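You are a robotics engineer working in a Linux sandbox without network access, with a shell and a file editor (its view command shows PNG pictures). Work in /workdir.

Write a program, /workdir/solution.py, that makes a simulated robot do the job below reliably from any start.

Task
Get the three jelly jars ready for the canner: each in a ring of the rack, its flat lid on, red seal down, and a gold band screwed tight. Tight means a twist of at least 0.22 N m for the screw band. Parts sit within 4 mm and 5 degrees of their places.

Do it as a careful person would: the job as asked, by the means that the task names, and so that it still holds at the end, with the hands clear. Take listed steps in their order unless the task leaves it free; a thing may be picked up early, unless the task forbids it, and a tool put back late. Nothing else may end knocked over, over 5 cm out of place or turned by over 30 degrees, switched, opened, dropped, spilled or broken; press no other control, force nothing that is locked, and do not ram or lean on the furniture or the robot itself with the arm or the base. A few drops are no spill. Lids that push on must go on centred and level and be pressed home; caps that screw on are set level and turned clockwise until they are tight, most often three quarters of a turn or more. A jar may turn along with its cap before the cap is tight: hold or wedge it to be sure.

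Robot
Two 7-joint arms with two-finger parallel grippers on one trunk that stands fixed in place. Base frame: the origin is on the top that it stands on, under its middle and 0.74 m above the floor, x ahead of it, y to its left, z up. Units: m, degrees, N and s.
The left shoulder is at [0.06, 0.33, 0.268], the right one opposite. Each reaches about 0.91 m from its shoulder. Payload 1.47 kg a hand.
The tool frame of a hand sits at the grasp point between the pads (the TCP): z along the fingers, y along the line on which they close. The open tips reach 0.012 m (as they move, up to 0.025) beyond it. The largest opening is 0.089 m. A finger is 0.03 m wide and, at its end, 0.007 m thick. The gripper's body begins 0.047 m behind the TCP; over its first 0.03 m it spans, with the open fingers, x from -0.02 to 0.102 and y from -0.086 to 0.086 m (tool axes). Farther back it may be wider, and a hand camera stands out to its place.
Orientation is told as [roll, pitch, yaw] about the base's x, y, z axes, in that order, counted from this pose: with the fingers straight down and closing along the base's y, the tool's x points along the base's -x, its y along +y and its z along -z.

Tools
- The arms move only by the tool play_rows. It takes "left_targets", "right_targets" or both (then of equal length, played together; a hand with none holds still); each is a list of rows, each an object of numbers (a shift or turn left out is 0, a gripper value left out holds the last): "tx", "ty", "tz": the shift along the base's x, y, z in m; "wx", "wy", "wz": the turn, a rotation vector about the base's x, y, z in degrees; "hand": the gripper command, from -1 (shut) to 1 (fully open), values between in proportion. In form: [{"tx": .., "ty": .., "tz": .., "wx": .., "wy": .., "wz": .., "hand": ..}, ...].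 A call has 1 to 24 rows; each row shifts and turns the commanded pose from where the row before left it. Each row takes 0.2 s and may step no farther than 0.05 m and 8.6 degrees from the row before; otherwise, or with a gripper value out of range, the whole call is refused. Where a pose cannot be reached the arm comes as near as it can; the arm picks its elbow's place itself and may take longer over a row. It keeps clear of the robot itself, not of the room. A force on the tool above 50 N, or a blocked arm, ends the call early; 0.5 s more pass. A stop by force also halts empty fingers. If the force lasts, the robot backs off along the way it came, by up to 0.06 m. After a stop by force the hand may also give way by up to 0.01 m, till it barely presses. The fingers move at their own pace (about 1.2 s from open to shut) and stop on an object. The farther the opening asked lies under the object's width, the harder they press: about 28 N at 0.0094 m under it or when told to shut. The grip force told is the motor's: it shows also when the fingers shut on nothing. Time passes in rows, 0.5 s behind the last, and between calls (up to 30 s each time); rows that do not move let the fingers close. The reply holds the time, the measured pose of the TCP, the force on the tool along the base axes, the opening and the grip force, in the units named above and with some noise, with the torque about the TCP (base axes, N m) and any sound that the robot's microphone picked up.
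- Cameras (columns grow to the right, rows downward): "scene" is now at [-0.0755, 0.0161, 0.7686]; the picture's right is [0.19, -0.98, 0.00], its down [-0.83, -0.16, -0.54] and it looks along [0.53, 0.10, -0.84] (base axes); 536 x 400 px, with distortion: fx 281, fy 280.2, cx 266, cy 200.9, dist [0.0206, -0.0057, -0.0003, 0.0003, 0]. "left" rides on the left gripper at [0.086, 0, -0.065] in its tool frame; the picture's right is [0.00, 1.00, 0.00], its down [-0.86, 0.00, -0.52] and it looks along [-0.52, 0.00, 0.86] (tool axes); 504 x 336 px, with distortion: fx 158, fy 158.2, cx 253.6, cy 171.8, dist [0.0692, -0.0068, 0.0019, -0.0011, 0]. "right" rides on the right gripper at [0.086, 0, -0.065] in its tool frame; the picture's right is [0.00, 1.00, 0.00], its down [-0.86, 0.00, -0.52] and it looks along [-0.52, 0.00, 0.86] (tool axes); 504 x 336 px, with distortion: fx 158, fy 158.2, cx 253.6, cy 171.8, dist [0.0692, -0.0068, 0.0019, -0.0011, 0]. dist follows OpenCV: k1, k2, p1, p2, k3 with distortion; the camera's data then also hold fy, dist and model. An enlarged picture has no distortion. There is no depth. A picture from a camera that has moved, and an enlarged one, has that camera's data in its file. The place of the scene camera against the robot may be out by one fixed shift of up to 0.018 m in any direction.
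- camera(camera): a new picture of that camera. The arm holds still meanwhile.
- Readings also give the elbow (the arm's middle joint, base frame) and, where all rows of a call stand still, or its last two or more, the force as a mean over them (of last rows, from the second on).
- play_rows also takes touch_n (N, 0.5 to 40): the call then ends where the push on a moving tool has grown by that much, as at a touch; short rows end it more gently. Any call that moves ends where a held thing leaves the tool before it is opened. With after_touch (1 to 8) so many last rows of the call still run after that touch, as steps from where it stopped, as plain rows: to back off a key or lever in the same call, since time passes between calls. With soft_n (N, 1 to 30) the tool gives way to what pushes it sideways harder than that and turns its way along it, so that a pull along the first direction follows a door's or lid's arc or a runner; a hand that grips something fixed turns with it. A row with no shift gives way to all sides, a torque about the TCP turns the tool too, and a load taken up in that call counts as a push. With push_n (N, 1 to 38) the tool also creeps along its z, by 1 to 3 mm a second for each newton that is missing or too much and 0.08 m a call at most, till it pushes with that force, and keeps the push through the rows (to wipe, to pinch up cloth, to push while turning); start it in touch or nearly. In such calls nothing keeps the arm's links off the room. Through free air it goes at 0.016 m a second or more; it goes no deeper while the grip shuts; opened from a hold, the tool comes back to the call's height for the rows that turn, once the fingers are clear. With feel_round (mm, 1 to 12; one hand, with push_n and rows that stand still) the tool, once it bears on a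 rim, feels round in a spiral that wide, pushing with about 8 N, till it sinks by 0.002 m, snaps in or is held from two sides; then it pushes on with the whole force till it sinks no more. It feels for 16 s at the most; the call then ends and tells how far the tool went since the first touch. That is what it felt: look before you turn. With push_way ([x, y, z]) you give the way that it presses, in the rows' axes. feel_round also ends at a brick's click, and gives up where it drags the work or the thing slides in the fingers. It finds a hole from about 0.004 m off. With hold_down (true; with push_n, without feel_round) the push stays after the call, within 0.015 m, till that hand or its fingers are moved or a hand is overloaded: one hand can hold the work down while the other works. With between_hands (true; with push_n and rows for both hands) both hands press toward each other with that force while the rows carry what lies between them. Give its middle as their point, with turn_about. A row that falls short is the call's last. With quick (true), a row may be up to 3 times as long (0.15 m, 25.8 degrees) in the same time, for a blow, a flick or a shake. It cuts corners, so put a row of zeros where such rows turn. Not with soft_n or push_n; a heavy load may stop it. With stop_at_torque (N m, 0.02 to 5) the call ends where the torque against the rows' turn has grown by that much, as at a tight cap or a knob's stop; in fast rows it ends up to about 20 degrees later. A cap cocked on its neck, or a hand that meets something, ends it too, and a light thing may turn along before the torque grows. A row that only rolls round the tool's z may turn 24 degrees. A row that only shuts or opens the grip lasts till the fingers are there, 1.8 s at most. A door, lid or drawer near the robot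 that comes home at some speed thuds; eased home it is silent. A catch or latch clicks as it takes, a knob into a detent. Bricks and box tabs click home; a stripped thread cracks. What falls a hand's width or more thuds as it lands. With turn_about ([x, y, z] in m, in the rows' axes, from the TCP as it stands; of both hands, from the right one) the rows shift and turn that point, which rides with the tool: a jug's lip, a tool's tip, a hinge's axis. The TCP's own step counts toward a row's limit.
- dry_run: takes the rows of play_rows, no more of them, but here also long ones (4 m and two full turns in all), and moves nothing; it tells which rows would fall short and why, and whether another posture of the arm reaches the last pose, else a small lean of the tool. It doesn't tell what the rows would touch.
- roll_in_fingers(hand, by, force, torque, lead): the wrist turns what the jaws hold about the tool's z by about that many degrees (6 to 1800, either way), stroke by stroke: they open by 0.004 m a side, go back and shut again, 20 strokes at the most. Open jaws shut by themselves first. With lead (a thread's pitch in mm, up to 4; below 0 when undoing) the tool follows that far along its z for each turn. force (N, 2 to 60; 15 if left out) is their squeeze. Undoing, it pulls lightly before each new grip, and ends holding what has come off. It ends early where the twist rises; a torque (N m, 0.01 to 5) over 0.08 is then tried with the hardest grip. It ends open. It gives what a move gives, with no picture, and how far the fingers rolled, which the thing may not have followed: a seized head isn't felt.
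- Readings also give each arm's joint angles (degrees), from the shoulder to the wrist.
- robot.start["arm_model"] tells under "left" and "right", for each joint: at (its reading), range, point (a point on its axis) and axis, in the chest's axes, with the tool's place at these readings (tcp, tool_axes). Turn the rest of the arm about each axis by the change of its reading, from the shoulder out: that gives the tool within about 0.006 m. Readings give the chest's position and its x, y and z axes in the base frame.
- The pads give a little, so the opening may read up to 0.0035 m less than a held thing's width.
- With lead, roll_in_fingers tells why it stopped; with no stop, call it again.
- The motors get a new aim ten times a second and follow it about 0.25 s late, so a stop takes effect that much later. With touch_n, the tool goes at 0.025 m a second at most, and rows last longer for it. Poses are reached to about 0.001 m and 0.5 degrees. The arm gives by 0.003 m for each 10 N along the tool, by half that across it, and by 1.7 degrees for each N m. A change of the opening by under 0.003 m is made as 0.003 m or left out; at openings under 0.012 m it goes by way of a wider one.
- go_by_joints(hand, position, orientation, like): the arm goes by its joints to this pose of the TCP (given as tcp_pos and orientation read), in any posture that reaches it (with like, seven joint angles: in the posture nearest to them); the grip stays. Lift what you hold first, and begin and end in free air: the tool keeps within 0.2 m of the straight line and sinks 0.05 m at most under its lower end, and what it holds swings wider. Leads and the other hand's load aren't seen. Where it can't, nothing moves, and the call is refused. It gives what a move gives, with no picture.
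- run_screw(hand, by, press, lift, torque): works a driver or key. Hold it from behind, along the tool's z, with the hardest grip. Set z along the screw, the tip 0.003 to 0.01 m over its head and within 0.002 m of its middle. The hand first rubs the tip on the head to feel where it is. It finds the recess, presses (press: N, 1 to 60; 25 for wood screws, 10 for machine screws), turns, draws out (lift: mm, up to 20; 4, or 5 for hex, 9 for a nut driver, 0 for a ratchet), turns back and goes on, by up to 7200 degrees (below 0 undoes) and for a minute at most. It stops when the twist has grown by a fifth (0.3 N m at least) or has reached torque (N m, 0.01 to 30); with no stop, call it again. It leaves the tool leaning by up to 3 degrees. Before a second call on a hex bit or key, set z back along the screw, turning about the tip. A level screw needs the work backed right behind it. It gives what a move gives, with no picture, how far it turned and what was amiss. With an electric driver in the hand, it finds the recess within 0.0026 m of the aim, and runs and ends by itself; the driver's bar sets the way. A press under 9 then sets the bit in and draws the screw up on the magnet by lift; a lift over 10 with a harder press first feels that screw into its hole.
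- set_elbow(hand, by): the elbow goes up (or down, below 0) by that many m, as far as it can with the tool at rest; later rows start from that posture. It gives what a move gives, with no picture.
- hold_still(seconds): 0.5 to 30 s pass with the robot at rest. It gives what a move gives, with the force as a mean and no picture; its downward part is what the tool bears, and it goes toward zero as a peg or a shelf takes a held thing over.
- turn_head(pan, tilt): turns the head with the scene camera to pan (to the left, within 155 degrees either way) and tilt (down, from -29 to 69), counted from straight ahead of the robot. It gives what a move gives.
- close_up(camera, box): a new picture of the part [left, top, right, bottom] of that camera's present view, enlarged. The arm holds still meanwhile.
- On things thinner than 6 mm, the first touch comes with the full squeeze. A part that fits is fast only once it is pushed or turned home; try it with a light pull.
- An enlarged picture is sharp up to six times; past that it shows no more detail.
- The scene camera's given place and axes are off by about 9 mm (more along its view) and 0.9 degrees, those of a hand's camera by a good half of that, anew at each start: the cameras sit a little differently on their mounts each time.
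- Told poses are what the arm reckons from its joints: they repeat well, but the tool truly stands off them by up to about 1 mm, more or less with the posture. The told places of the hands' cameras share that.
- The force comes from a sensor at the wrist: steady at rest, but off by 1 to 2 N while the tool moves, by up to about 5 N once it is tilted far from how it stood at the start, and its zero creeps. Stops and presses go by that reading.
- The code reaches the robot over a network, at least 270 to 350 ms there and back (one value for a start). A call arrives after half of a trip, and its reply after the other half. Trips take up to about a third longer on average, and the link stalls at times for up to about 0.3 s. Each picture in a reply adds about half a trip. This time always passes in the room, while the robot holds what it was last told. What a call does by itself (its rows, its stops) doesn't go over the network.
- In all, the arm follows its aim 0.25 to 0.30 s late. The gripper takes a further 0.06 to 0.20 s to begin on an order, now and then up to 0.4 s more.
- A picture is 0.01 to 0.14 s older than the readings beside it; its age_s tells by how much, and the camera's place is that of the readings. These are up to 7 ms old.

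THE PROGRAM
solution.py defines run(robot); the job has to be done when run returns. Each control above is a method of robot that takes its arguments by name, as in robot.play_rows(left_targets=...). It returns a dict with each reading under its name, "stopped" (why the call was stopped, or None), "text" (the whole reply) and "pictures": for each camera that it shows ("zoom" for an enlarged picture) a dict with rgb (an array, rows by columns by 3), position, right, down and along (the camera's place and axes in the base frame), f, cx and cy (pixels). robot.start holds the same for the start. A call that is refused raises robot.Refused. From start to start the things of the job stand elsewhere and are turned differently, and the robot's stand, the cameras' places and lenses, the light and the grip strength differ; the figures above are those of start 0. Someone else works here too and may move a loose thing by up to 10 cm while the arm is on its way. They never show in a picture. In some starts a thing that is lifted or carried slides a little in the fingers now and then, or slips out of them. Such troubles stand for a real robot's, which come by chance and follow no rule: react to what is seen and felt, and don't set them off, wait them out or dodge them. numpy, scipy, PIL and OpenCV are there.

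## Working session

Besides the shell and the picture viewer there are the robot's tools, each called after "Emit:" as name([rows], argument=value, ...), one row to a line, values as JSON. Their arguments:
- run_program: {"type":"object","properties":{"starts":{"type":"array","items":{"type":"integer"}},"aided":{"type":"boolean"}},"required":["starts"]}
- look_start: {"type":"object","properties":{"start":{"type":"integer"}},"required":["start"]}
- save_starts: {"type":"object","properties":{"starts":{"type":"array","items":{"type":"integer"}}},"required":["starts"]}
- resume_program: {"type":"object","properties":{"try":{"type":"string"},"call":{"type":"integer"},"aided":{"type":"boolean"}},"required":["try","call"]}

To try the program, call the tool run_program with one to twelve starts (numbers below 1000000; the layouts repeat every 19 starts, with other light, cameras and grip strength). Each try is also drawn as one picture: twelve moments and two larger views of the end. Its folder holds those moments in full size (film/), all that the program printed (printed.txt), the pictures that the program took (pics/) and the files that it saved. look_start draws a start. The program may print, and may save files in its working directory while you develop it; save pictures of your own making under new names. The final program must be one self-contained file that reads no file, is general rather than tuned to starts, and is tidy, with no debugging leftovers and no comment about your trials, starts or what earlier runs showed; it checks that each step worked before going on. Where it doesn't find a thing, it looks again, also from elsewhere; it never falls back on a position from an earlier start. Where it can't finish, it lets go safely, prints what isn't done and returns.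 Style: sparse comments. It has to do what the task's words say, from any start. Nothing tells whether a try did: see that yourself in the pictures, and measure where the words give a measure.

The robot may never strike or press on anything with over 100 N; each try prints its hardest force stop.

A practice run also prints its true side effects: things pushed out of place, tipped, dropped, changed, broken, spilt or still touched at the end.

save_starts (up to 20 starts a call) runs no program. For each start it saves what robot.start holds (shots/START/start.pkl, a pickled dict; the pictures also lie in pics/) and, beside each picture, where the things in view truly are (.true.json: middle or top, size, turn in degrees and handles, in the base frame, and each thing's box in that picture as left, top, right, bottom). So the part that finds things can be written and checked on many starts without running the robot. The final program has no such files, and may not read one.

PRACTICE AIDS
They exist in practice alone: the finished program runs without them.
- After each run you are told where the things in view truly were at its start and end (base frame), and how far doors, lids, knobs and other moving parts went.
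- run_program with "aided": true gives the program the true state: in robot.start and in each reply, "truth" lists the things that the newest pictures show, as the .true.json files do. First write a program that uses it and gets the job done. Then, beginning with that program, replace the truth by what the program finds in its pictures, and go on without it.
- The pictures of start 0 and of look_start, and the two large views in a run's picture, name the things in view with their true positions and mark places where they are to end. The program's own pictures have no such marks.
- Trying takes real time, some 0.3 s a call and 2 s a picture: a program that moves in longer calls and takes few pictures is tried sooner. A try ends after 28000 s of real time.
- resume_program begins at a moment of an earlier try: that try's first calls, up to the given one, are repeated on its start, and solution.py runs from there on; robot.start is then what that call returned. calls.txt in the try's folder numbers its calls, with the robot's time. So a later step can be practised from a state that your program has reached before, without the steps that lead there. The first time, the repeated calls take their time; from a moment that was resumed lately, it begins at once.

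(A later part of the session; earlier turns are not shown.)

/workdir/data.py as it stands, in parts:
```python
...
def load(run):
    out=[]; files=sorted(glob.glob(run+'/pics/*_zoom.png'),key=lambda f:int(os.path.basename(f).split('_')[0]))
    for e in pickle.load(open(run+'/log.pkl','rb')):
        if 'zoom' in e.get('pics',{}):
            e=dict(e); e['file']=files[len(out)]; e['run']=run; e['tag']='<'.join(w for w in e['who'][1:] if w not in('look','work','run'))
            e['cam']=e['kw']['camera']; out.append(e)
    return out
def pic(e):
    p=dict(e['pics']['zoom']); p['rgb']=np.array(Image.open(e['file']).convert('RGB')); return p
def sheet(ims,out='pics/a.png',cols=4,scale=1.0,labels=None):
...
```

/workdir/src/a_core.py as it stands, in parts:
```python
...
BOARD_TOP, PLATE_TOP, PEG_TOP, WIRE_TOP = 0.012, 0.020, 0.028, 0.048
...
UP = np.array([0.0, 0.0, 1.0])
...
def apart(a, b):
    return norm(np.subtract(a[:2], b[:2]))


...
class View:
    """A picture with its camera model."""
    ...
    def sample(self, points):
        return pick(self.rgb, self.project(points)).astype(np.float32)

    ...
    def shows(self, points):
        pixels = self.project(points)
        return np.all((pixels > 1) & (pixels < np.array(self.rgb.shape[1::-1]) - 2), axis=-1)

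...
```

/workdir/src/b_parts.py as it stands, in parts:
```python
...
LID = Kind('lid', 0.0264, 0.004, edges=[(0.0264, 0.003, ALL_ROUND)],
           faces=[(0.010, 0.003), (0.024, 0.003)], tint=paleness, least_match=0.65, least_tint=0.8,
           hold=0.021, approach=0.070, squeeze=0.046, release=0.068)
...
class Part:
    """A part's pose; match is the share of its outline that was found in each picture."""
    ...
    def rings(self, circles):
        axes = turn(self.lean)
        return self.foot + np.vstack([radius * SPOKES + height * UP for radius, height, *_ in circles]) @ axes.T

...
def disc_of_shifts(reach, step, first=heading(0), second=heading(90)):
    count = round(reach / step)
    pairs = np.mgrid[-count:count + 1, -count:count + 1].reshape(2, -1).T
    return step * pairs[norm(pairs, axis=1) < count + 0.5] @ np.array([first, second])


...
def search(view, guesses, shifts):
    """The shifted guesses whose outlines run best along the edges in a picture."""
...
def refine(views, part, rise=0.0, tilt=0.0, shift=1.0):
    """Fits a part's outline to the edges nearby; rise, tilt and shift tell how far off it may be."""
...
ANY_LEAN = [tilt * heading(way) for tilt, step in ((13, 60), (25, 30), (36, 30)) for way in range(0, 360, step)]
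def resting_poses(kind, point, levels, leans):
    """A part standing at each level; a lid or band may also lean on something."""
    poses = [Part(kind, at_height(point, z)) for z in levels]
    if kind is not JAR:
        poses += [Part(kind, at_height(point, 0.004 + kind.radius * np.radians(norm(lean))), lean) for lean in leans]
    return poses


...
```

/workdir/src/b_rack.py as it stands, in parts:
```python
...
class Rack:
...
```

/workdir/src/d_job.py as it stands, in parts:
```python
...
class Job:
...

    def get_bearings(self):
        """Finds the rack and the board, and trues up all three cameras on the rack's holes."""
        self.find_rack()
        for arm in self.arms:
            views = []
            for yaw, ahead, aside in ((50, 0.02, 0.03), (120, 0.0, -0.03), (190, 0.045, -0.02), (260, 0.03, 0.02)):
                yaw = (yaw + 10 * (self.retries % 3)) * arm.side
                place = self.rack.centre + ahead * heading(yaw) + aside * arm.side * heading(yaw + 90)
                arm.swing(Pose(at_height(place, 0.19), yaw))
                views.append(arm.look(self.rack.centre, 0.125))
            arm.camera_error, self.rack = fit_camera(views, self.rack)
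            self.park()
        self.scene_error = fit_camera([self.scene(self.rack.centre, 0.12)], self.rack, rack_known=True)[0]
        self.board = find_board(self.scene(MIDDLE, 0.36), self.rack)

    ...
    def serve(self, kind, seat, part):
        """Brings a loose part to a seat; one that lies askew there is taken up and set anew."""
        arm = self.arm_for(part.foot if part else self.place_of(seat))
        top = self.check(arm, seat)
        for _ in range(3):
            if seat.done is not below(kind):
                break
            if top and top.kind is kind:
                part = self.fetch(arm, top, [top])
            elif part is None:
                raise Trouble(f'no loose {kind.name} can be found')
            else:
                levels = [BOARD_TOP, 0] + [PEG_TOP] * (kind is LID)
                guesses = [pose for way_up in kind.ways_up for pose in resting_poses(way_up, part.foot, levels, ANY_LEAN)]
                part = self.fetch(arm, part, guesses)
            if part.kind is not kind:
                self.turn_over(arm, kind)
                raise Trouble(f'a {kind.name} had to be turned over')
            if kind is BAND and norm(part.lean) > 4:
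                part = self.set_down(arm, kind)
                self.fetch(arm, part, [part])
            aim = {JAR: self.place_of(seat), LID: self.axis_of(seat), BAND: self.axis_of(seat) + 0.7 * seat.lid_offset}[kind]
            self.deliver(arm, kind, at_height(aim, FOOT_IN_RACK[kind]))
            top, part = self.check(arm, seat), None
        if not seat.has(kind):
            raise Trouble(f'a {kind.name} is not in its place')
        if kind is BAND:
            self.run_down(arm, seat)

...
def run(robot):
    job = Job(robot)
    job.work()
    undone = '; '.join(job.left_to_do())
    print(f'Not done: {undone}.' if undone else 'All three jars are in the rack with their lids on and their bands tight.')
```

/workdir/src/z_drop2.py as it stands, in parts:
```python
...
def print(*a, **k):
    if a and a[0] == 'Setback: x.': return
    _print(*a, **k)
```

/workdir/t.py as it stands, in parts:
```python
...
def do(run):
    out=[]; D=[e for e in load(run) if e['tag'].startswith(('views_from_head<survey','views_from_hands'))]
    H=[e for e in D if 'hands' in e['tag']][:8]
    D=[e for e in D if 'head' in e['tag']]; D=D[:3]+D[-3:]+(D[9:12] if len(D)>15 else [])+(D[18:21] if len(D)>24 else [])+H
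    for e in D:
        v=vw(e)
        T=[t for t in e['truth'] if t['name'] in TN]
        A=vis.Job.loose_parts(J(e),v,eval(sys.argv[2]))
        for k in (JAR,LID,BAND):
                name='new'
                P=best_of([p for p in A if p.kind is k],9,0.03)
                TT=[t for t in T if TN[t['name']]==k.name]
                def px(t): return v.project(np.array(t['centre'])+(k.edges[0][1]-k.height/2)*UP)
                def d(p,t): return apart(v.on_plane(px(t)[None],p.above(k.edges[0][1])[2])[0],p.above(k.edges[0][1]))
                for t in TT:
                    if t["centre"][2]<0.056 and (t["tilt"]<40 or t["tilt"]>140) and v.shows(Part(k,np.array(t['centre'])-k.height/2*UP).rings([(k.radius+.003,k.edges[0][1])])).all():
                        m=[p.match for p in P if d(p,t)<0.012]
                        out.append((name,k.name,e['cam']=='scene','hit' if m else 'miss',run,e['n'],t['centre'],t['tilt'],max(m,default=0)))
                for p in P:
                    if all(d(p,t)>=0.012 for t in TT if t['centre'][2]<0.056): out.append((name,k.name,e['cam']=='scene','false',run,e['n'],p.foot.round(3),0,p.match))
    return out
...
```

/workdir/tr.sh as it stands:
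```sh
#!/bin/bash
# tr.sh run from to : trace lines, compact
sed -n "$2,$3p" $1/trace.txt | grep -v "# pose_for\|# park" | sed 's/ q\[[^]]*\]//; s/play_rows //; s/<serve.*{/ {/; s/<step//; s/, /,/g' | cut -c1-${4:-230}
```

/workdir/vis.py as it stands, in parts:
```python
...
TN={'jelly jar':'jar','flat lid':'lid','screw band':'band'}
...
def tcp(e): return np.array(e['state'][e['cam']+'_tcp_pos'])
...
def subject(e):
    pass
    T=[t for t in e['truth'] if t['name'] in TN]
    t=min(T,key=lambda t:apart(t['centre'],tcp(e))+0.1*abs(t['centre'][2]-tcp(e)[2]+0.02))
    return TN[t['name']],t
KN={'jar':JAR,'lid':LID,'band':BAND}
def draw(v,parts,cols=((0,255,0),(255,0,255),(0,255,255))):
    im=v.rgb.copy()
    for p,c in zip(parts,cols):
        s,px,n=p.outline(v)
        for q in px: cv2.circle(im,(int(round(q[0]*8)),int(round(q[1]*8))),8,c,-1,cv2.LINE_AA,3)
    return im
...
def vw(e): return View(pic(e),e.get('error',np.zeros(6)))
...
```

Emit:
run_program(starts=[35,36,37,38,39,40], aided=true)

```text
start 35: the program ran to its end; ended at 688 s after 363 calls; force stops 0; side effects: none; picture: runs/032_start35/film.png
truly, at the start (base frame, m): jelly jar middle [0.432, -0.249, 0.052], turned -25.0 degrees; flat lid middle [0.485, 0.175, 0.03], turned 90.0 degrees; jelly jar middle [0.284, -0.267, 0.052], turned 148.0 degrees; flat lid middle [0.485, 0.243, 0.03], turned 90.0 degrees; jelly jar middle [0.476, -0.137, 0.052], turned -157.0 degrees; flat lid middle [0.485, 0.311, 0.03], turned 90.0 degrees; screw band middle [0.579, 0.095, 0.02], turned -125.0 degrees; screw band middle [0.342, 0.301, 0.02], turned 63.0 degrees; screw band middle [0.451, 0.407, 0.008], turned -35.0 degrees; canning rack middle [0.4, 0.025, 0.03], turned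 90.0 degrees; parts board middle [0.43, 0.025, 0.014], turned 90.0 degrees; leaflet middle [0.165, 0.014, 0.133], turned 90.0 degrees
truly, at the end (base frame, m): jelly jar middle [0.348, 0.024, 0.06], turned -25.0 degrees; flat lid middle [0.515, 0.083, 0.014], turned 107.0 degrees; jelly jar middle [0.426, -0.023, 0.06], turned 85.0 degrees; flat lid middle [0.426, -0.023, 0.1], turned -35.0 degrees; jelly jar middle [0.427, 0.07, 0.06], turned -157.0 degrees; flat lid middle [0.349, 0.025, 0.1], turned 40.0 degrees; screw band middle [0.579, 0.095, 0.02], turned -126.0 degrees; screw band middle [0.342, 0.301, 0.02], turned 63.0 degrees; screw band middle [0.451, 0.407, 0.008], turned -35.0 degrees; parts board middle [0.43, 0.025, 0.014], turned 90.0 degrees; canning rack middle [0.4, 0.025, 0.03], turned 90.0 degrees; leaflet middle [0.165, 0.014, 0.133], turned 90.0 degrees
Setback: nothing took the weight of a jar.
drop lid ([0.5, 0.094, 0.014], 180) 144
drop lid ([0.414, 0.161, 0.014], 0) 193
Setback: the fingers missed a lid.
Setback: the fingers missed a lid.
Setback: the fingers missed a lid.
Setback: the fingers missed a lid.
Setback: the fingers missed a lid.
Setback: the fingers missed a lid.
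GIVE UP

start 36: the program ran to its end; ended at 528 s after 306 calls; force stops 0; side effects: none; picture: runs/032_start36/film.png
truly, at the start (base frame, m): jelly jar middle [0.402, -0.165, 0.052], turned 166.0 degrees; flat lid middle [0.485, 0.175, 0.03], turned 90.0 degrees; jelly jar middle [0.355, -0.261, 0.052], turned 137.0 degrees; flat lid middle [0.485, 0.243, 0.03], turned 90.0 degrees; jelly jar middle [0.515, -0.191, 0.052], turned -62.0 degrees; flat lid middle [0.485, 0.311, 0.03], turned 90.0 degrees; screw band middle [0.549, 0.064, 0.02], turned 44.0 degrees; screw band middle [0.397, 0.271, 0.02], turned 57.0 degrees; screw band middle [0.386, 0.367, 0.016], turned -149.0 degrees; canning rack middle [0.4, 0.025, 0.03], turned 90.0 degrees; leaflet middle [0.164, 0.033, 0.133], turned 91.0 degrees; parts board middle [0.43, 0.025, 0.014], turned 90.0 degrees
truly, at the end (base frame, m): jelly jar middle [0.428, 0.071, 0.06], turned 165.0 degrees; flat lid middle [0.486, 0.026, 0.022], turned 135.0 degrees; jelly jar middle [0.428, -0.021, 0.06], turned 139.0 degrees; flat lid middle [0.429, -0.022, 0.1], turned 124.0 degrees; jelly jar middle [0.348, 0.026, 0.06], turned -64.0 degrees; flat lid middle [0.347, 0.026, 0.1], turned 89.0 degrees; screw band middle [0.549, 0.064, 0.02], turned 44.0 degrees; screw band middle [0.397, 0.271, 0.02], turned 57.0 degrees; screw band middle [0.386, 0.367, 0.016], turned -149.0 degrees; parts board middle [0.43, 0.025, 0.014], turned 90.0 degrees; canning rack middle [0.4, 0.025, 0.03], turned 90.0 degrees; leaflet middle [0.164, 0.033, 0.133], turned 91.0 degrees
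Setback: the right arm was stopped: stopped in row 5 (right hand): the held thing left the tool; the commanded pose is now the measured one.
drop lid ([0.486, 0.026, 0.022], 0) 138
Setback: a lid is out of reach.
drop lid ([0.443, 0.217, 0.014], 0) 201
Setback: a lid is out of reach.
Setback: a lid is out of reach.
Setback: a lid is out of reach.
Setback: a lid is out of reach.
Setback: a lid is out of reach.
Setback: a lid is out of reach.
GIVE UP

start 37: the program ran to its end; ended at 323 s after 181 calls; force stops 0; side effects: none; picture: runs/032_start37/film.png
truly, at the start (base frame, m): jelly jar middle [0.36, -0.135, 0.052], turned 78.0 degrees; flat lid middle [0.485, 0.175, 0.03], turned 90.0 degrees; jelly jar middle [0.337, -0.243, 0.052], turned -60.0 degrees; flat lid middle [0.485, 0.243, 0.03], turned 90.0 degrees; jelly jar middle [0.496, -0.232, 0.052], turned 2.0 degrees; flat lid middle [0.485, 0.311, 0.03], turned 90.0 degrees; screw band middle [0.556, 0.184, 0.02], turned 5.0 degrees; screw band middle [0.504, 0.393, 0.008], turned -59.0 degrees; screw band middle [0.286, 0.288, 0.02], turned 87.0 degrees; canning rack middle [0.4, 0.025, 0.03], turned 90.0 degrees; parts board middle [0.43, 0.025, 0.014], turned 90.0 degrees; leaflet middle [0.17, 0.025, 0.133], turned 90.0 degrees
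truly, at the end (base frame, m): jelly jar middle [0.428, 0.072, 0.06], turned 78.0 degrees; flat lid middle [0.468, 0.179, 0.026], turned 109.0 degrees; jelly jar middle [0.348, 0.025, 0.06], turned -60.0 degrees; flat lid middle [0.485, 0.243, 0.03], turned 90.0 degrees; jelly jar middle [0.428, -0.021, 0.06], turned 82.0 degrees; flat lid middle [0.431, 0.146, 0.014], turned 51.0 degrees; screw band middle [0.556, 0.184, 0.02], turned 5.0 degrees; screw band middle [0.504, 0.393, 0.008], turned -59.0 degrees; screw band middle [0.286, 0.288, 0.02], turned 87.0 degrees; canning rack middle [0.4, 0.025, 0.03], turned 90.0 degrees; parts board middle [0.43, 0.025, 0.014], turned 90.0 degrees; leaflet middle [0.17, 0.025, 0.133], turned 90.0 degrees
Setback: a lid is no longer where it was seen.
Setback: a lid is no longer where it was seen.
drop lid ([0.468, 0.179, 0.026], 32) ([0.431, 0.146, 0.014], 0) 148
Setback: a lid is no longer where it was seen.
Setback: a lid is no longer where it was seen.
Setback: a lid is out of reach.
GIVE UP

start 38: the program ran to its end; ended at 599 s after 327 calls; force stops 0; side effects: none; picture: runs/032_start38/film.png
truly, at the start (base frame, m): jelly jar middle [0.537, -0.018, 0.052], turned -171.0 degrees; flat lid middle [0.485, 0.175, 0.03], turned 90.0 degrees; jelly jar middle [0.343, -0.17, 0.052], turned -164.0 degrees; flat lid middle [0.485, 0.243, 0.03], turned 90.0 degrees; jelly jar middle [0.497, -0.231, 0.052], turned 101.0 degrees; flat lid middle [0.485, 0.311, 0.03], turned 90.0 degrees; screw band middle [0.549, 0.097, 0.02], turned -7.0 degrees; screw band middle [0.385, 0.243, 0.02], turned 90.0 degrees; screw band middle [0.319, 0.348, 0.02], turned -133.0 degrees; canning rack middle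 [0.4, 0.025, 0.03], turned 90.0 degrees; parts board middle [0.43, 0.025, 0.014], turned 90.0 degrees; leaflet middle [0.16, 0.028, 0.133], turned 90.0 degrees
truly, at the end (base frame, m): jelly jar middle [0.428, 0.072, 0.06], turned -171.0 degrees; flat lid middle [0.492, 0.135, 0.014], turned 163.0 degrees; jelly jar middle [0.348, 0.026, 0.06], turned -163.0 degrees; flat lid middle [0.428, -0.02, 0.1], turned 129.0 degrees; jelly jar middle [0.428, -0.02, 0.06], turned 21.0 degrees; flat lid middle [0.348, 0.026, 0.1], turned 109.0 degrees; screw band middle [0.55, 0.096, 0.02], turned -8.0 degrees; screw band middle [0.385, 0.243, 0.02], turned 90.0 degrees; screw band middle [0.319, 0.348, 0.02], turned -133.0 degrees; parts board middle [0.43, 0.025, 0.014], turned 90.0 degrees; canning rack middle [0.401, 0.026, 0.03], turned 90.0 degrees; leaflet middle [0.16, 0.028, 0.133], turned 90.0 degrees
drop lid ([0.492, 0.135, 0.014], 180) 119
Setback: the fingers missed a lid.
drop lid ([0.43, 0.199, 0.014], 0) 187
Setback: the fingers missed a lid.
Setback: the fingers missed a lid.
Setback: the fingers missed a lid.
Setback: the fingers missed a lid.
Setback: the fingers missed a lid.
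Setback: the fingers missed a lid.
GIVE UP

start 39: the program ran to its end; ended at 485 s after 272 calls; force stops 0; side effects: none; picture: runs/032_start39/film.png
truly, at the start (base frame, m): jelly jar middle [0.381, -0.118, 0.052], turned -10.0 degrees; flat lid middle [0.485, 0.175, 0.03], turned 90.0 degrees; jelly jar middle [0.318, -0.257, 0.052], turned 169.0 degrees; flat lid middle [0.485, 0.243, 0.03], turned 90.0 degrees; jelly jar middle [0.5, -0.2, 0.052], turned -78.0 degrees; flat lid middle [0.485, 0.311, 0.03], turned 90.0 degrees; screw band middle [0.57, 0.056, 0.02], turned -176.0 degrees; screw band middle [0.353, 0.233, 0.02], turned -73.0 degrees; screw band middle [0.475, 0.392, 0.008], turned 106.0 degrees; canning rack middle [0.4, 0.025, 0.03], turned 90.0 degrees; parts board middle [0.43, 0.025, 0.014], turned 90.0 degrees; leaflet middle [0.17, 0.025, 0.133], turned 90.0 degrees
truly, at the end (base frame, m): jelly jar middle [0.428, 0.07, 0.06], turned -10.0 degrees; flat lid middle [0.428, 0.069, 0.1], turned 94.0 degrees; jelly jar middle [0.428, -0.021, 0.06], turned -112.0 degrees; flat lid middle [0.428, -0.022, 0.1], turned -37.0 degrees; jelly jar middle [0.349, 0.024, 0.06], turned -78.0 degrees; flat lid middle [0.348, 0.024, 0.1], turned -6.0 degrees; screw band middle [0.57, 0.056, 0.02], turned -176.0 degrees; screw band middle [0.353, 0.233, 0.02], turned -73.0 degrees; screw band middle [0.475, 0.392, 0.008], turned 106.0 degrees; canning rack middle [0.4, 0.025, 0.03], turned 90.0 degrees; parts board middle [0.43, 0.025, 0.014], turned 90.0 degrees; leaflet middle [0.17, 0.025, 0.133], turned 90.0 degrees
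drop lid ([0.485, 0.11, 0.014], 0) 121
drop lid ([0.396, 0.129, 0.019], 14) 171
drop lid ([0.495, 0.113, 0.014], 0) 246

start 40: the program ran to its end; ended at 698 s after 385 calls; force stops 0; side effects: none; picture: runs/032_start40/film.png
truly, at the start (base frame, m): jelly jar middle [0.398, -0.183, 0.052], turned 170.0 degrees; flat lid middle [0.485, 0.175, 0.03], turned 90.0 degrees; jelly jar middle [0.511, -0.129, 0.052], turned 91.0 degrees; flat lid middle [0.485, 0.243, 0.03], turned 90.0 degrees; jelly jar middle [0.453, -0.294, 0.052], turned -129.0 degrees; flat lid middle [0.485, 0.311, 0.03], turned 90.0 degrees; screw band middle [0.542, 0.025, 0.02], turned 166.0 degrees; screw band middle [0.405, 0.279, 0.02], turned -145.0 degrees; screw band middle [0.405, 0.377, 0.014], turned 46.0 degrees; canning rack middle [0.4, 0.025, 0.03], turned 90.0 degrees; parts board middle [0.43, 0.025, 0.014], turned 90.0 degrees; leaflet middle [0.163, 0.037, 0.133], turned 91.0 degrees
truly, at the end (base frame, m): jelly jar middle [0.348, 0.026, 0.06], turned -139.0 degrees; flat lid middle [0.348, 0.027, 0.1], turned 80.0 degrees; jelly jar middle [0.428, 0.072, 0.06], turned 86.0 degrees; flat lid middle [0.427, -0.02, 0.1], turned 95.0 degrees; jelly jar middle [0.427, -0.02, 0.06], turned -128.0 degrees; flat lid middle [0.464, 0.274, 0.014], turned 87.0 degrees; screw band middle [0.542, 0.025, 0.02], turned 166.0 degrees; screw band middle [0.405, 0.279, 0.02], turned -145.0 degrees; screw band middle [0.405, 0.377, 0.014], turned 46.0 degrees; parts board middle [0.43, 0.025, 0.014], turned 90.0 degrees; canning rack middle [0.4, 0.025, 0.03], turned 90.0 degrees; leaflet middle [0.163, 0.037, 0.133], turned 91.0 degrees
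Setback: a jar is no longer where it was seen.
Setback: the right arm was stopped: stopped in row 11 (right hand): the held thing left the tool; the commanded pose is now the measured one.
Setback: the right arm was stopped: stopped in row 5 (right hand): the held thing left the tool; the commanded pose is now the measured one.
drop lid ([0.378, 0.125, 0.019], 14) 169
Setback: the fingers missed a lid.
drop lid ([0.464, 0.274, 0.014], 0) 238
Setback: the fingers met something beside a lid.
Setback: the fingers met something beside a lid.
Setback: the fingers met something beside a lid.
Setback: the fingers met something beside a lid.
Setback: the fingers met something beside a lid.
Setback: the fingers met something beside a lid.
Setback: the fingers met something beside a lid.
GIVE UP
```

```bash
cd /workdir && f() { grep -n "$2" runs/032_start$1/trace.txt | head -1 | cut -d: -f1; }; n=$(f 35 "nothing took"); ./tr.sh runs/032_start35 $((n-16)) $((n+12)) 190; echo ======; n=$(f 37 "no longer where"); ./tr.sh runs/032_start37 $((n-6)) $((n+1)) 330;  grep "note_loose\|next_pair" runs/032_start37/trace.txt | sed 's/<band[^>]*>//g; s/<jar[^>]*>//g; s/, /,/g' | cut -c1-250 | tail -14
```

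```text
        jar [0.284,-0.267,0.052] y148.0 t0
84 close_up look<fetch<serve 
   # fits [<jar [282.5,-267.3,12.3] lean[-0.0,0.0] m0.92>]
85 move<fetch {'touch_n': 4} t153.7 r [0.2828,-0.2677,0.0679] [0.0,-0.1,-169.9] F[-0.2,0.3,0.3] T[-0.05,-0.03,-0.01] w0.0804 g0.0  
        jar [0.284,-0.267,0.052] y148.0 t0
86 grip<take<fetch {} t155.9 r [0.2832,-0.2675,0.0681] [-0.1,0.0,-169.8] F[0.3,0.2,0.4] T[-0.02,-0.05,-0.02] w0.0576 g27.5  
        jar [0.284,-0.267,0.052] y148.0 t0
   # fetch right -> <jar [282.5,-267.3,12.3] lean[-0.0,0.0] m0.92>
87 move<reach<travel<carry {} t161.0 r [0.4251,-0.0211,0.1229] [0.1,0.1,130.2] F[-0.2,0.1,-2.6] T[-0.01,-0.04,-0.01] w0.0576 g27.5  
        jar [0.426,-0.022,0.107] y88.0 t0
88 close_up look<in_hand<carry<_dropper 
   # in_hand right jar -> <jar [425.1,-21.3,52.2] lean[-0.1,0.0] m0.63>
89 move<lower<deliver {'touch_n': 4} t165.6 r [0.4249,-0.0211,0.0821] [0.2,0.1,129.7] F[-0.1,0.9,-2.8] T[0.07,-0.02,0.0] w0.0576 g27.8  
        jar [0.426,-0.022,0.066] y87.0 t0
   # lower TROUBLE nothing took the weight of a jar
   # deliver TROUBLE nothing took the weight of a jar
   # serve TROUBLE nothing took the weight of a jar
90 move<reach<travel<carry {} t169.1 r [0.4697,-0.1101,0.1702] [0.2,0.0,130.2] F[-0.2,0.2,-2.5] T[-0.02,-0.03,-0.02] w0.0576 g27.1  
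        jar [0.471,-0.111,0.154] y88.0 t0
91 close_up look<in_hand<carry<_dropper 
   # in_hand right jar -> <jar [469.5,-110.3,114.4] lean[-0.1,0.2] m0.60>
92 move<lower<set_down<recover {'touch_n': 4} t175.2 r [0.4702,-0.1107,0.0976] [0.2,0.0,130.2] F[0.0,0.2,-2.8] T[-0.03,0.01,0.0] w0.0576 g28.0  
        jar [0.471,-0.112,0.082] y88.0 t0
93 move<lower<set_down<recover {'touch_n': 4} t178.5 r [0.4699,-0.1103,0.0681] [0.2,0.0,130.2] F[-0.3,0.2,-2.1] T[-0.04,0.01,0.0] w0.0576 g27.3 stopped in row 12 (right hand): the force on t
        jar [0.471,-0.111,0.052] y88.0 t0
   # lower right -> 0.0003
======
108 go_by_joints swing<fetch<serve  t192.6 l [0.4861,0.1742,0.1898] [-0.1,0.1,-130.1] F[0.4,-0.2,0.0] T[0.03,0.06,0.0] w0.0887 g0.0  
        lid [0.485,0.175,0.03] y90.0 t0
109 move<reach<travel<hover {} t194.0 l [0.486,0.174,0.1604] [-0.1,0.1,-130.0] F[0.3,-0.1,-0.2] T[0.02,0.05,0.0] w0.0699 g0.1  
        lid [0.485,0.175,0.03] y90.0 t0
110 close_up look<fetch<serve 
   # fits []
   # fetch TROUBLE a lid is no longer where it was seen
   # serve TROUBLE a lid is no longer where it was seen
   # note_loose -> [ <lid [486.0,174.0,28.0] lean[0.0,0.0] m0.99> <lid [486.0,242.0,28.0] lean[0.0,0.0] m0.99> <lid [486.0,310.0,28.0] lean[0.0,0.0] m0.99>   ]
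   # next_pair jar -> [seat2 ]
   # note_loose -> [<lid [486.0,174.0,28.0] lean[0.0,0.0] m0.99> <lid [486.0,242.0,28.0] lean[0.0,0.0] m0.99> <lid [486.0,310.0,28.0] lean[0.0,0.0] m0.99>   ]
   # next_pair lid -> [seat2 <lid [486.0,174.0,28.0] lean[0.0,0.0] m0.99>]
   # note_loose -> [<lid [486.0,174.0,28.0] lean[0.0,0.0] m0.99> <lid [486.0,242.0,28.0] lean[0.0,0.0] m0.99> <lid [486.0,310.0,28.0] lean[0.0,0.0] m0.99>   ]
   # next_pair lid -> [seat2 <lid [486.0,242.0,28.0] lean[0.0,0.0] m0.99>]
   # note_loose -> [<lid [486.0,174.0,28.0] lean[0.0,0.0] m0.99> <lid [486.0,242.0,28.0] lean[0.0,0.0] m0.99> <lid [486.0,310.0,28.0] lean[0.0,0.0] m0.99>   ]
   # next_pair lid -> [seat2 <lid [486.0,310.0,28.0] lean[0.0,0.0] m0.99>]
   # note_loose -> [<lid [486.0,242.0,28.0] lean[0.0,0.0] m0.99> <lid [479.8,181.5,12.8] lean[-0.0,-19.0] m0.95> <lid [420.0,142.0,28.0] lean[0.0,0.0] m0.94>   ]
   # next_pair lid -> [seat2 <lid [420.0,142.0,28.0] lean[0.0,0.0] m0.94>]
   # note_loose -> [<lid [486.0,242.0,28.0] lean[0.0,0.0] m0.99> <lid [479.9,181.5,12.8] lean[-0.0,-19.0] m0.95> <lid [420.0,142.0,28.0] lean[0.0,0.0] m0.94>   ]
   # next_pair lid -> [seat2 <lid [420.0,142.0,28.0] lean[0.0,0.0] m0.94>]
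   # note_loose -> [<lid [486.0,242.0,28.0] lean[0.0,0.0] m0.99> <lid [479.9,181.5,12.8] lean[-0.0,-19.0] m0.95> <lid [420.0,142.0,28.0] lean[0.0,0.0] m0.94>   ]
   # next_pair lid -> [seat2 <lid [479.9,181.5,12.8] lean[-0.0,-19.0] m0.95>]
```

```bash
cd /workdir && cat > t5.py <<'P'
from vis import *
ims=[]
e=[e for e in load('runs/032_start35') if e['n']==88][0]; ims.append(pic(e)['rgb'])
for e in load('runs/032_start37'):
    if e['tag'].startswith('fetch') and e['n']>100:
        v=vw(e); k,t=subject(e)
        g=[p for s in LID.ways_up for p in resting_poses(s,tcp(e),[0.012,0,0.028],ANY_LEAN)]
        F=sorted([refine([v],p,0.006,8) for p in search(v,g,disc_of_shifts(0.035,0.001))],key=lambda p:-p.match); p=F[0]
        c=v.sample(p.rings(p.kind.faces)[None])
        print(e['n'],t['centre'],t['tilt'],p.kind is LID,p.foot,p.lean,p.match,p.kind.tint(c).mean(),c.mean((0,1)))
        ims.append(draw(v,[p]))
sheet(ims,cols=4,scale=0.8)
P
python3 t5.py
```

```text
110 [0.485, 0.175, 0.03] 0 True [0.4863 0.1756 0.0283] [-0.4921  0.2721  0.    ] 0.9575780005463798 0.7839311 [142.6111 127.2917 113.4653]
123 [0.485, 0.243, 0.03] 0 True [0.486  0.2435 0.0286] [-0.2849  0.1105  0.    ] 0.9627782477301905 0.78802323 [149.75   133.7569 119.2569]
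136 [0.485, 0.311, 0.03] 0 True [0.4859 0.3115 0.028 ] [ 0.4824 -0.4253  0.    ] 0.9645932964935677 0.99706715 [229.     213.8056 201.9028]
138 [0.485, 0.311, 0.03] 0 True [0.4863 0.3114 0.0278] [ 0.408  -0.2462  0.    ] 0.9469715398623146 0.9982413 [214.8194 203.3056 195.4653]
159 [0.431, 0.146, 0.014] 0 True [0.432  0.1457 0.0119] [-0.4859 -0.1871  0.    ] 0.8787896296338052 0.6421137 [127.2847 110.7986  98.5069]
172 [0.431, 0.146, 0.014] 0 True [0.432  0.1458 0.0122] [-0.5762 -0.0836  0.    ] 0.9112113306253851 0.663745 [146.9931 128.3819 114.5833]
```

View /workdir/pics/a.png

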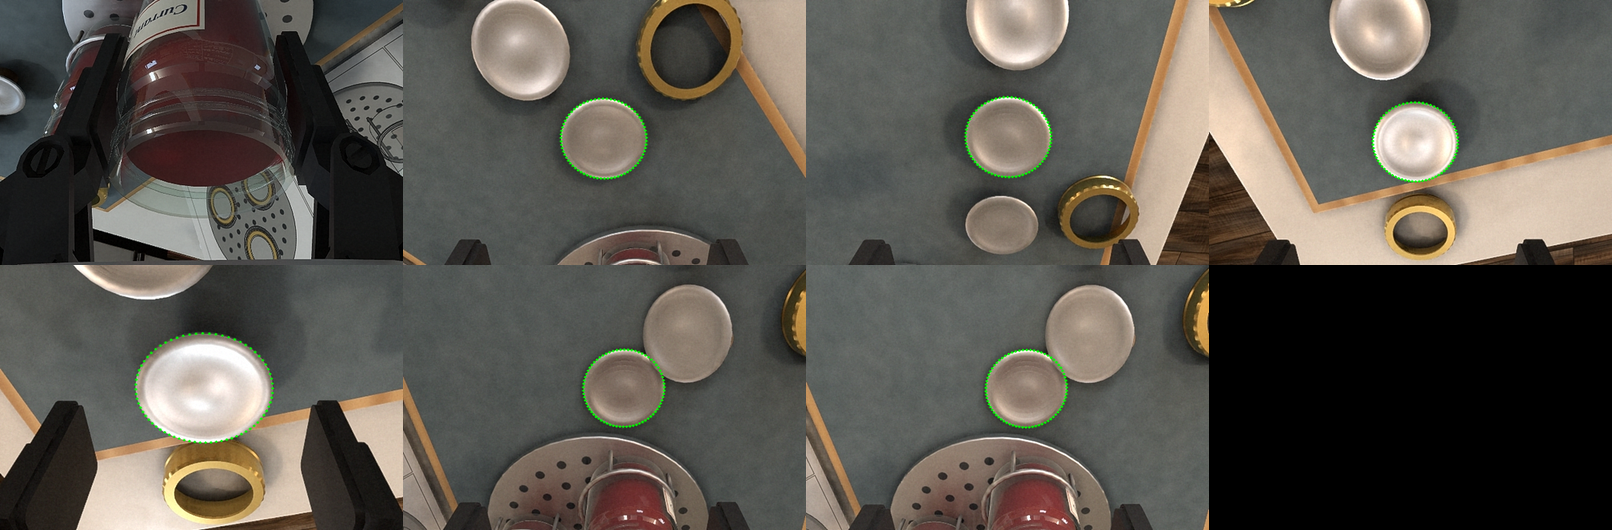

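```bash
cd /workdir && cat > t5.py <<'P'
from vis import *
from multiprocessing import Pool
def do(run):
    D=load(run); out=[]
    G=[e for e in D if e['tag'].startswith('get_bearings')]
    if len(G)<10 or len(G)>12: return out
    rack=Rack(np.array([0.4,0.025,PLATE_TOP]),0); cast={}
    for cam in ('left','right','scene'):
        err=[e for e in D if e['cam']==cam][-1]['error']
        c=np.vstack([View(pic(e),err).sample((rack.centre+disc_of_shifts(0.08,0.004))[None])[0] for e in G if e['cam']==cam][:4 if cam!='scene' else 1])
        c=c[(c.max(1)<245)&(c.min(1)>40)]; cast[cam]=np.median(c/c.mean(1,keepdims=True),axis=0)
    for e in D:
        if not e['tag'].startswith(('fetch','inspect','run_down','views_from_head<survey')): continue
        v=vw(e)
        for t in e['truth']:
            if t['name'] not in TN or t['tilt']>3: continue
            k=KN[TN[t['name']]]; p=Part(k,np.array(t['centre'])-k.height/2*UP)
            if e['cam']!='scene' and apart(t['centre'],tcp(e))>(0.09 if 'inspect' in e['tag'] and tcp(e)[2]>0.18 else 0.01): continue
            if any(u is not t and u['name'] in TN and apart(u['centre'],t['centre'])<0.01 and list(TN).index(u['name'])>list(TN).index(t['name']) for u in e['truth']): continue
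            if not v.shows(p.rings(k.edges)).all() or (e['cam']=='scene' and t['centre'][2]>0.056): continue
            c=v.sample(p.rings(k.faces)[None]); b=np.minimum(c/cast[e['cam']],255)
            out.append((run[5:],e['n'],e['cam'],k.name,[f(x).mean() for x in (c,b) for f in (redness,paleness,goldness)],cast[e['cam']]))
    return out
with Pool(2) as P: R=sum(P.map(do,[r for r in sorted(glob.glob('runs/0[23]*')) if r[5:8] in ('022','029','030','032')],1),[])
C=np.array(list({(r[0],r[2]):r[5] for r in R}.values())); print(len(C),np.percentile(C,[0,5,50,95,100],axis=0))
for k in ('jar','lid','band'):
  for sc in (0,1):
    A=np.array([r[4] for r in R if r[3]==k and (r[2]=='scene')==sc]); print(k,'scene' if sc else 'hand',len(A)); print(np.percentile(A,[0,1,5,95,99,100],axis=0).T.round(2))
P
time python3 t5.py
```

```text
81 [[0.9399 0.986  0.8937]
 [0.9612 0.9901 0.9159]
 [1.0116 1.0091 0.9792]
 [1.0664 1.02   1.0465]
 [1.1075 1.0232 1.0689]]
jar hand 555
[[0.26 0.34 0.45 0.92 0.98 0.99]
 [0.   0.   0.   0.   0.02 0.07]
 [0.   0.   0.   0.   0.   0.  ]
 [0.29 0.36 0.43 0.88 0.94 0.96]
 [0.   0.   0.   0.   0.02 0.06]
 [0.   0.   0.   0.   0.   0.  ]]
jar scene 253
[[0.55 0.58 0.65 0.9  0.93 0.93]
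 [0.   0.   0.   0.   0.   0.  ]
 [0.   0.   0.   0.   0.   0.  ]
 [0.56 0.57 0.68 0.86 0.87 0.87]
 [0.   0.   0.   0.   0.   0.  ]
 [0.   0.   0.   0.   0.   0.  ]]
lid hand 383
[[0.   0.   0.   0.01 0.02 0.02]
 [0.79 0.94 1.   1.   1.   1.  ]
 [0.   0.   0.   0.01 0.07 0.09]
 [0.   0.   0.   0.   0.01 0.02]
 [0.94 0.98 1.   1.   1.   1.  ]
 [0.   0.   0.   0.   0.   0.  ]]
lid scene 818
[[0.   0.   0.   0.   0.04 0.06]
 [0.73 0.84 1.   1.   1.   1.  ]
 [0.   0.   0.   0.   0.   0.23]
 [0.   0.   0.   0.   0.04 0.07]
 [0.72 0.83 1.   1.   1.   1.  ]
 [0.   0.   0.   0.   0.   0.18]]
band hand 524
[[0.   0.   0.   0.   0.   0.01]
 [0.   0.   0.   0.22 0.28 0.37]
 [0.39 0.42 0.62 0.99 1.   1.  ]
 [0.   0.   0.   0.   0.   0.  ]
 [0.   0.   0.   0.22 0.28 0.39]
 [0.6  0.68 0.7  0.95 0.98 0.99]]
band scene 924
[[0.   0.   0.   0.   0.   0.  ]
 [0.   0.   0.   0.76 0.83 0.84]
 [0.16 0.17 0.25 1.   1.   1.  ]
 [0.   0.   0.   0.   0.   0.  ]
 [0.   0.   0.   0.77 0.8  0.8 ]
 [0.19 0.21 0.23 1.   1.   1.  ]]
real	0m14.944s
user	0m22.234s
sys	0m1.940s
```

```bash
cd /workdir; ls; ls src; wc -l src/*.py; cat build.sh; ls runs | tail -20
```

```text
body.py
build.sh
cal0.pkl
cal0.py
cams.pkl
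data.py
events.py
keep.py
kin.py
lids.py
mlib.py
mont.py
old_scan.py
pics
plan.py
rackmove.py
resume.py
runs
shots
show.py
solution.py
src
src_bak1
src_bak2
src_bak3
start0
t.py
t1.py
t2.py
t3.py
t4.py
t5.py
tr.sh
vis.py
a_core.py
b_parts.py
b_rack.py
b_toppled.py
d_job.py
t_cap.py
t_trem.py
x_aid.py
y_res.py
y_stop.py
z_dbg.py
z_drop.py
z_drop2.py
z_flip.py
z_stats.py
z_stop.py
z_undo.py
   321 src/a_core.py
   208 src/b_parts.py
   114 src/b_rack.py
    42 src/b_toppled.py
   611 src/d_job.py
    24 src/t_cap.py
    11 src/t_trem.py
   217 src/x_aid.py
     1 src/y_res.py
     1 src/y_stop.py
   101 src/z_dbg.py
    41 src/z_drop.py
    32 src/z_drop2.py
    27 src/z_flip.py
    37 src/z_stats.py
     8 src/z_stop.py
    27 src/z_undo.py
  1823 total
#!/bin/bash
cd /workdir/src; out=/workdir/solution.py; : > $out
for f in "$@"; do cat $f >> $out; printf '\n\n' >> $out; done
python3 - <<'P'
s=open('/workdir/solution.py').read().rstrip()+'\n'; open('/workdir/solution.py','w').write(s); compile(s,'s','exec')
P
029_start22
029_start23
029_start24
029_start25
029_start26
029_start27
029_start28
030_start29
030_start30
030_start31
030_start32
030_start33
030_start34
031_start30
032_start35
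032_start36
032_start37
032_start38
032_start39
032_start40
```

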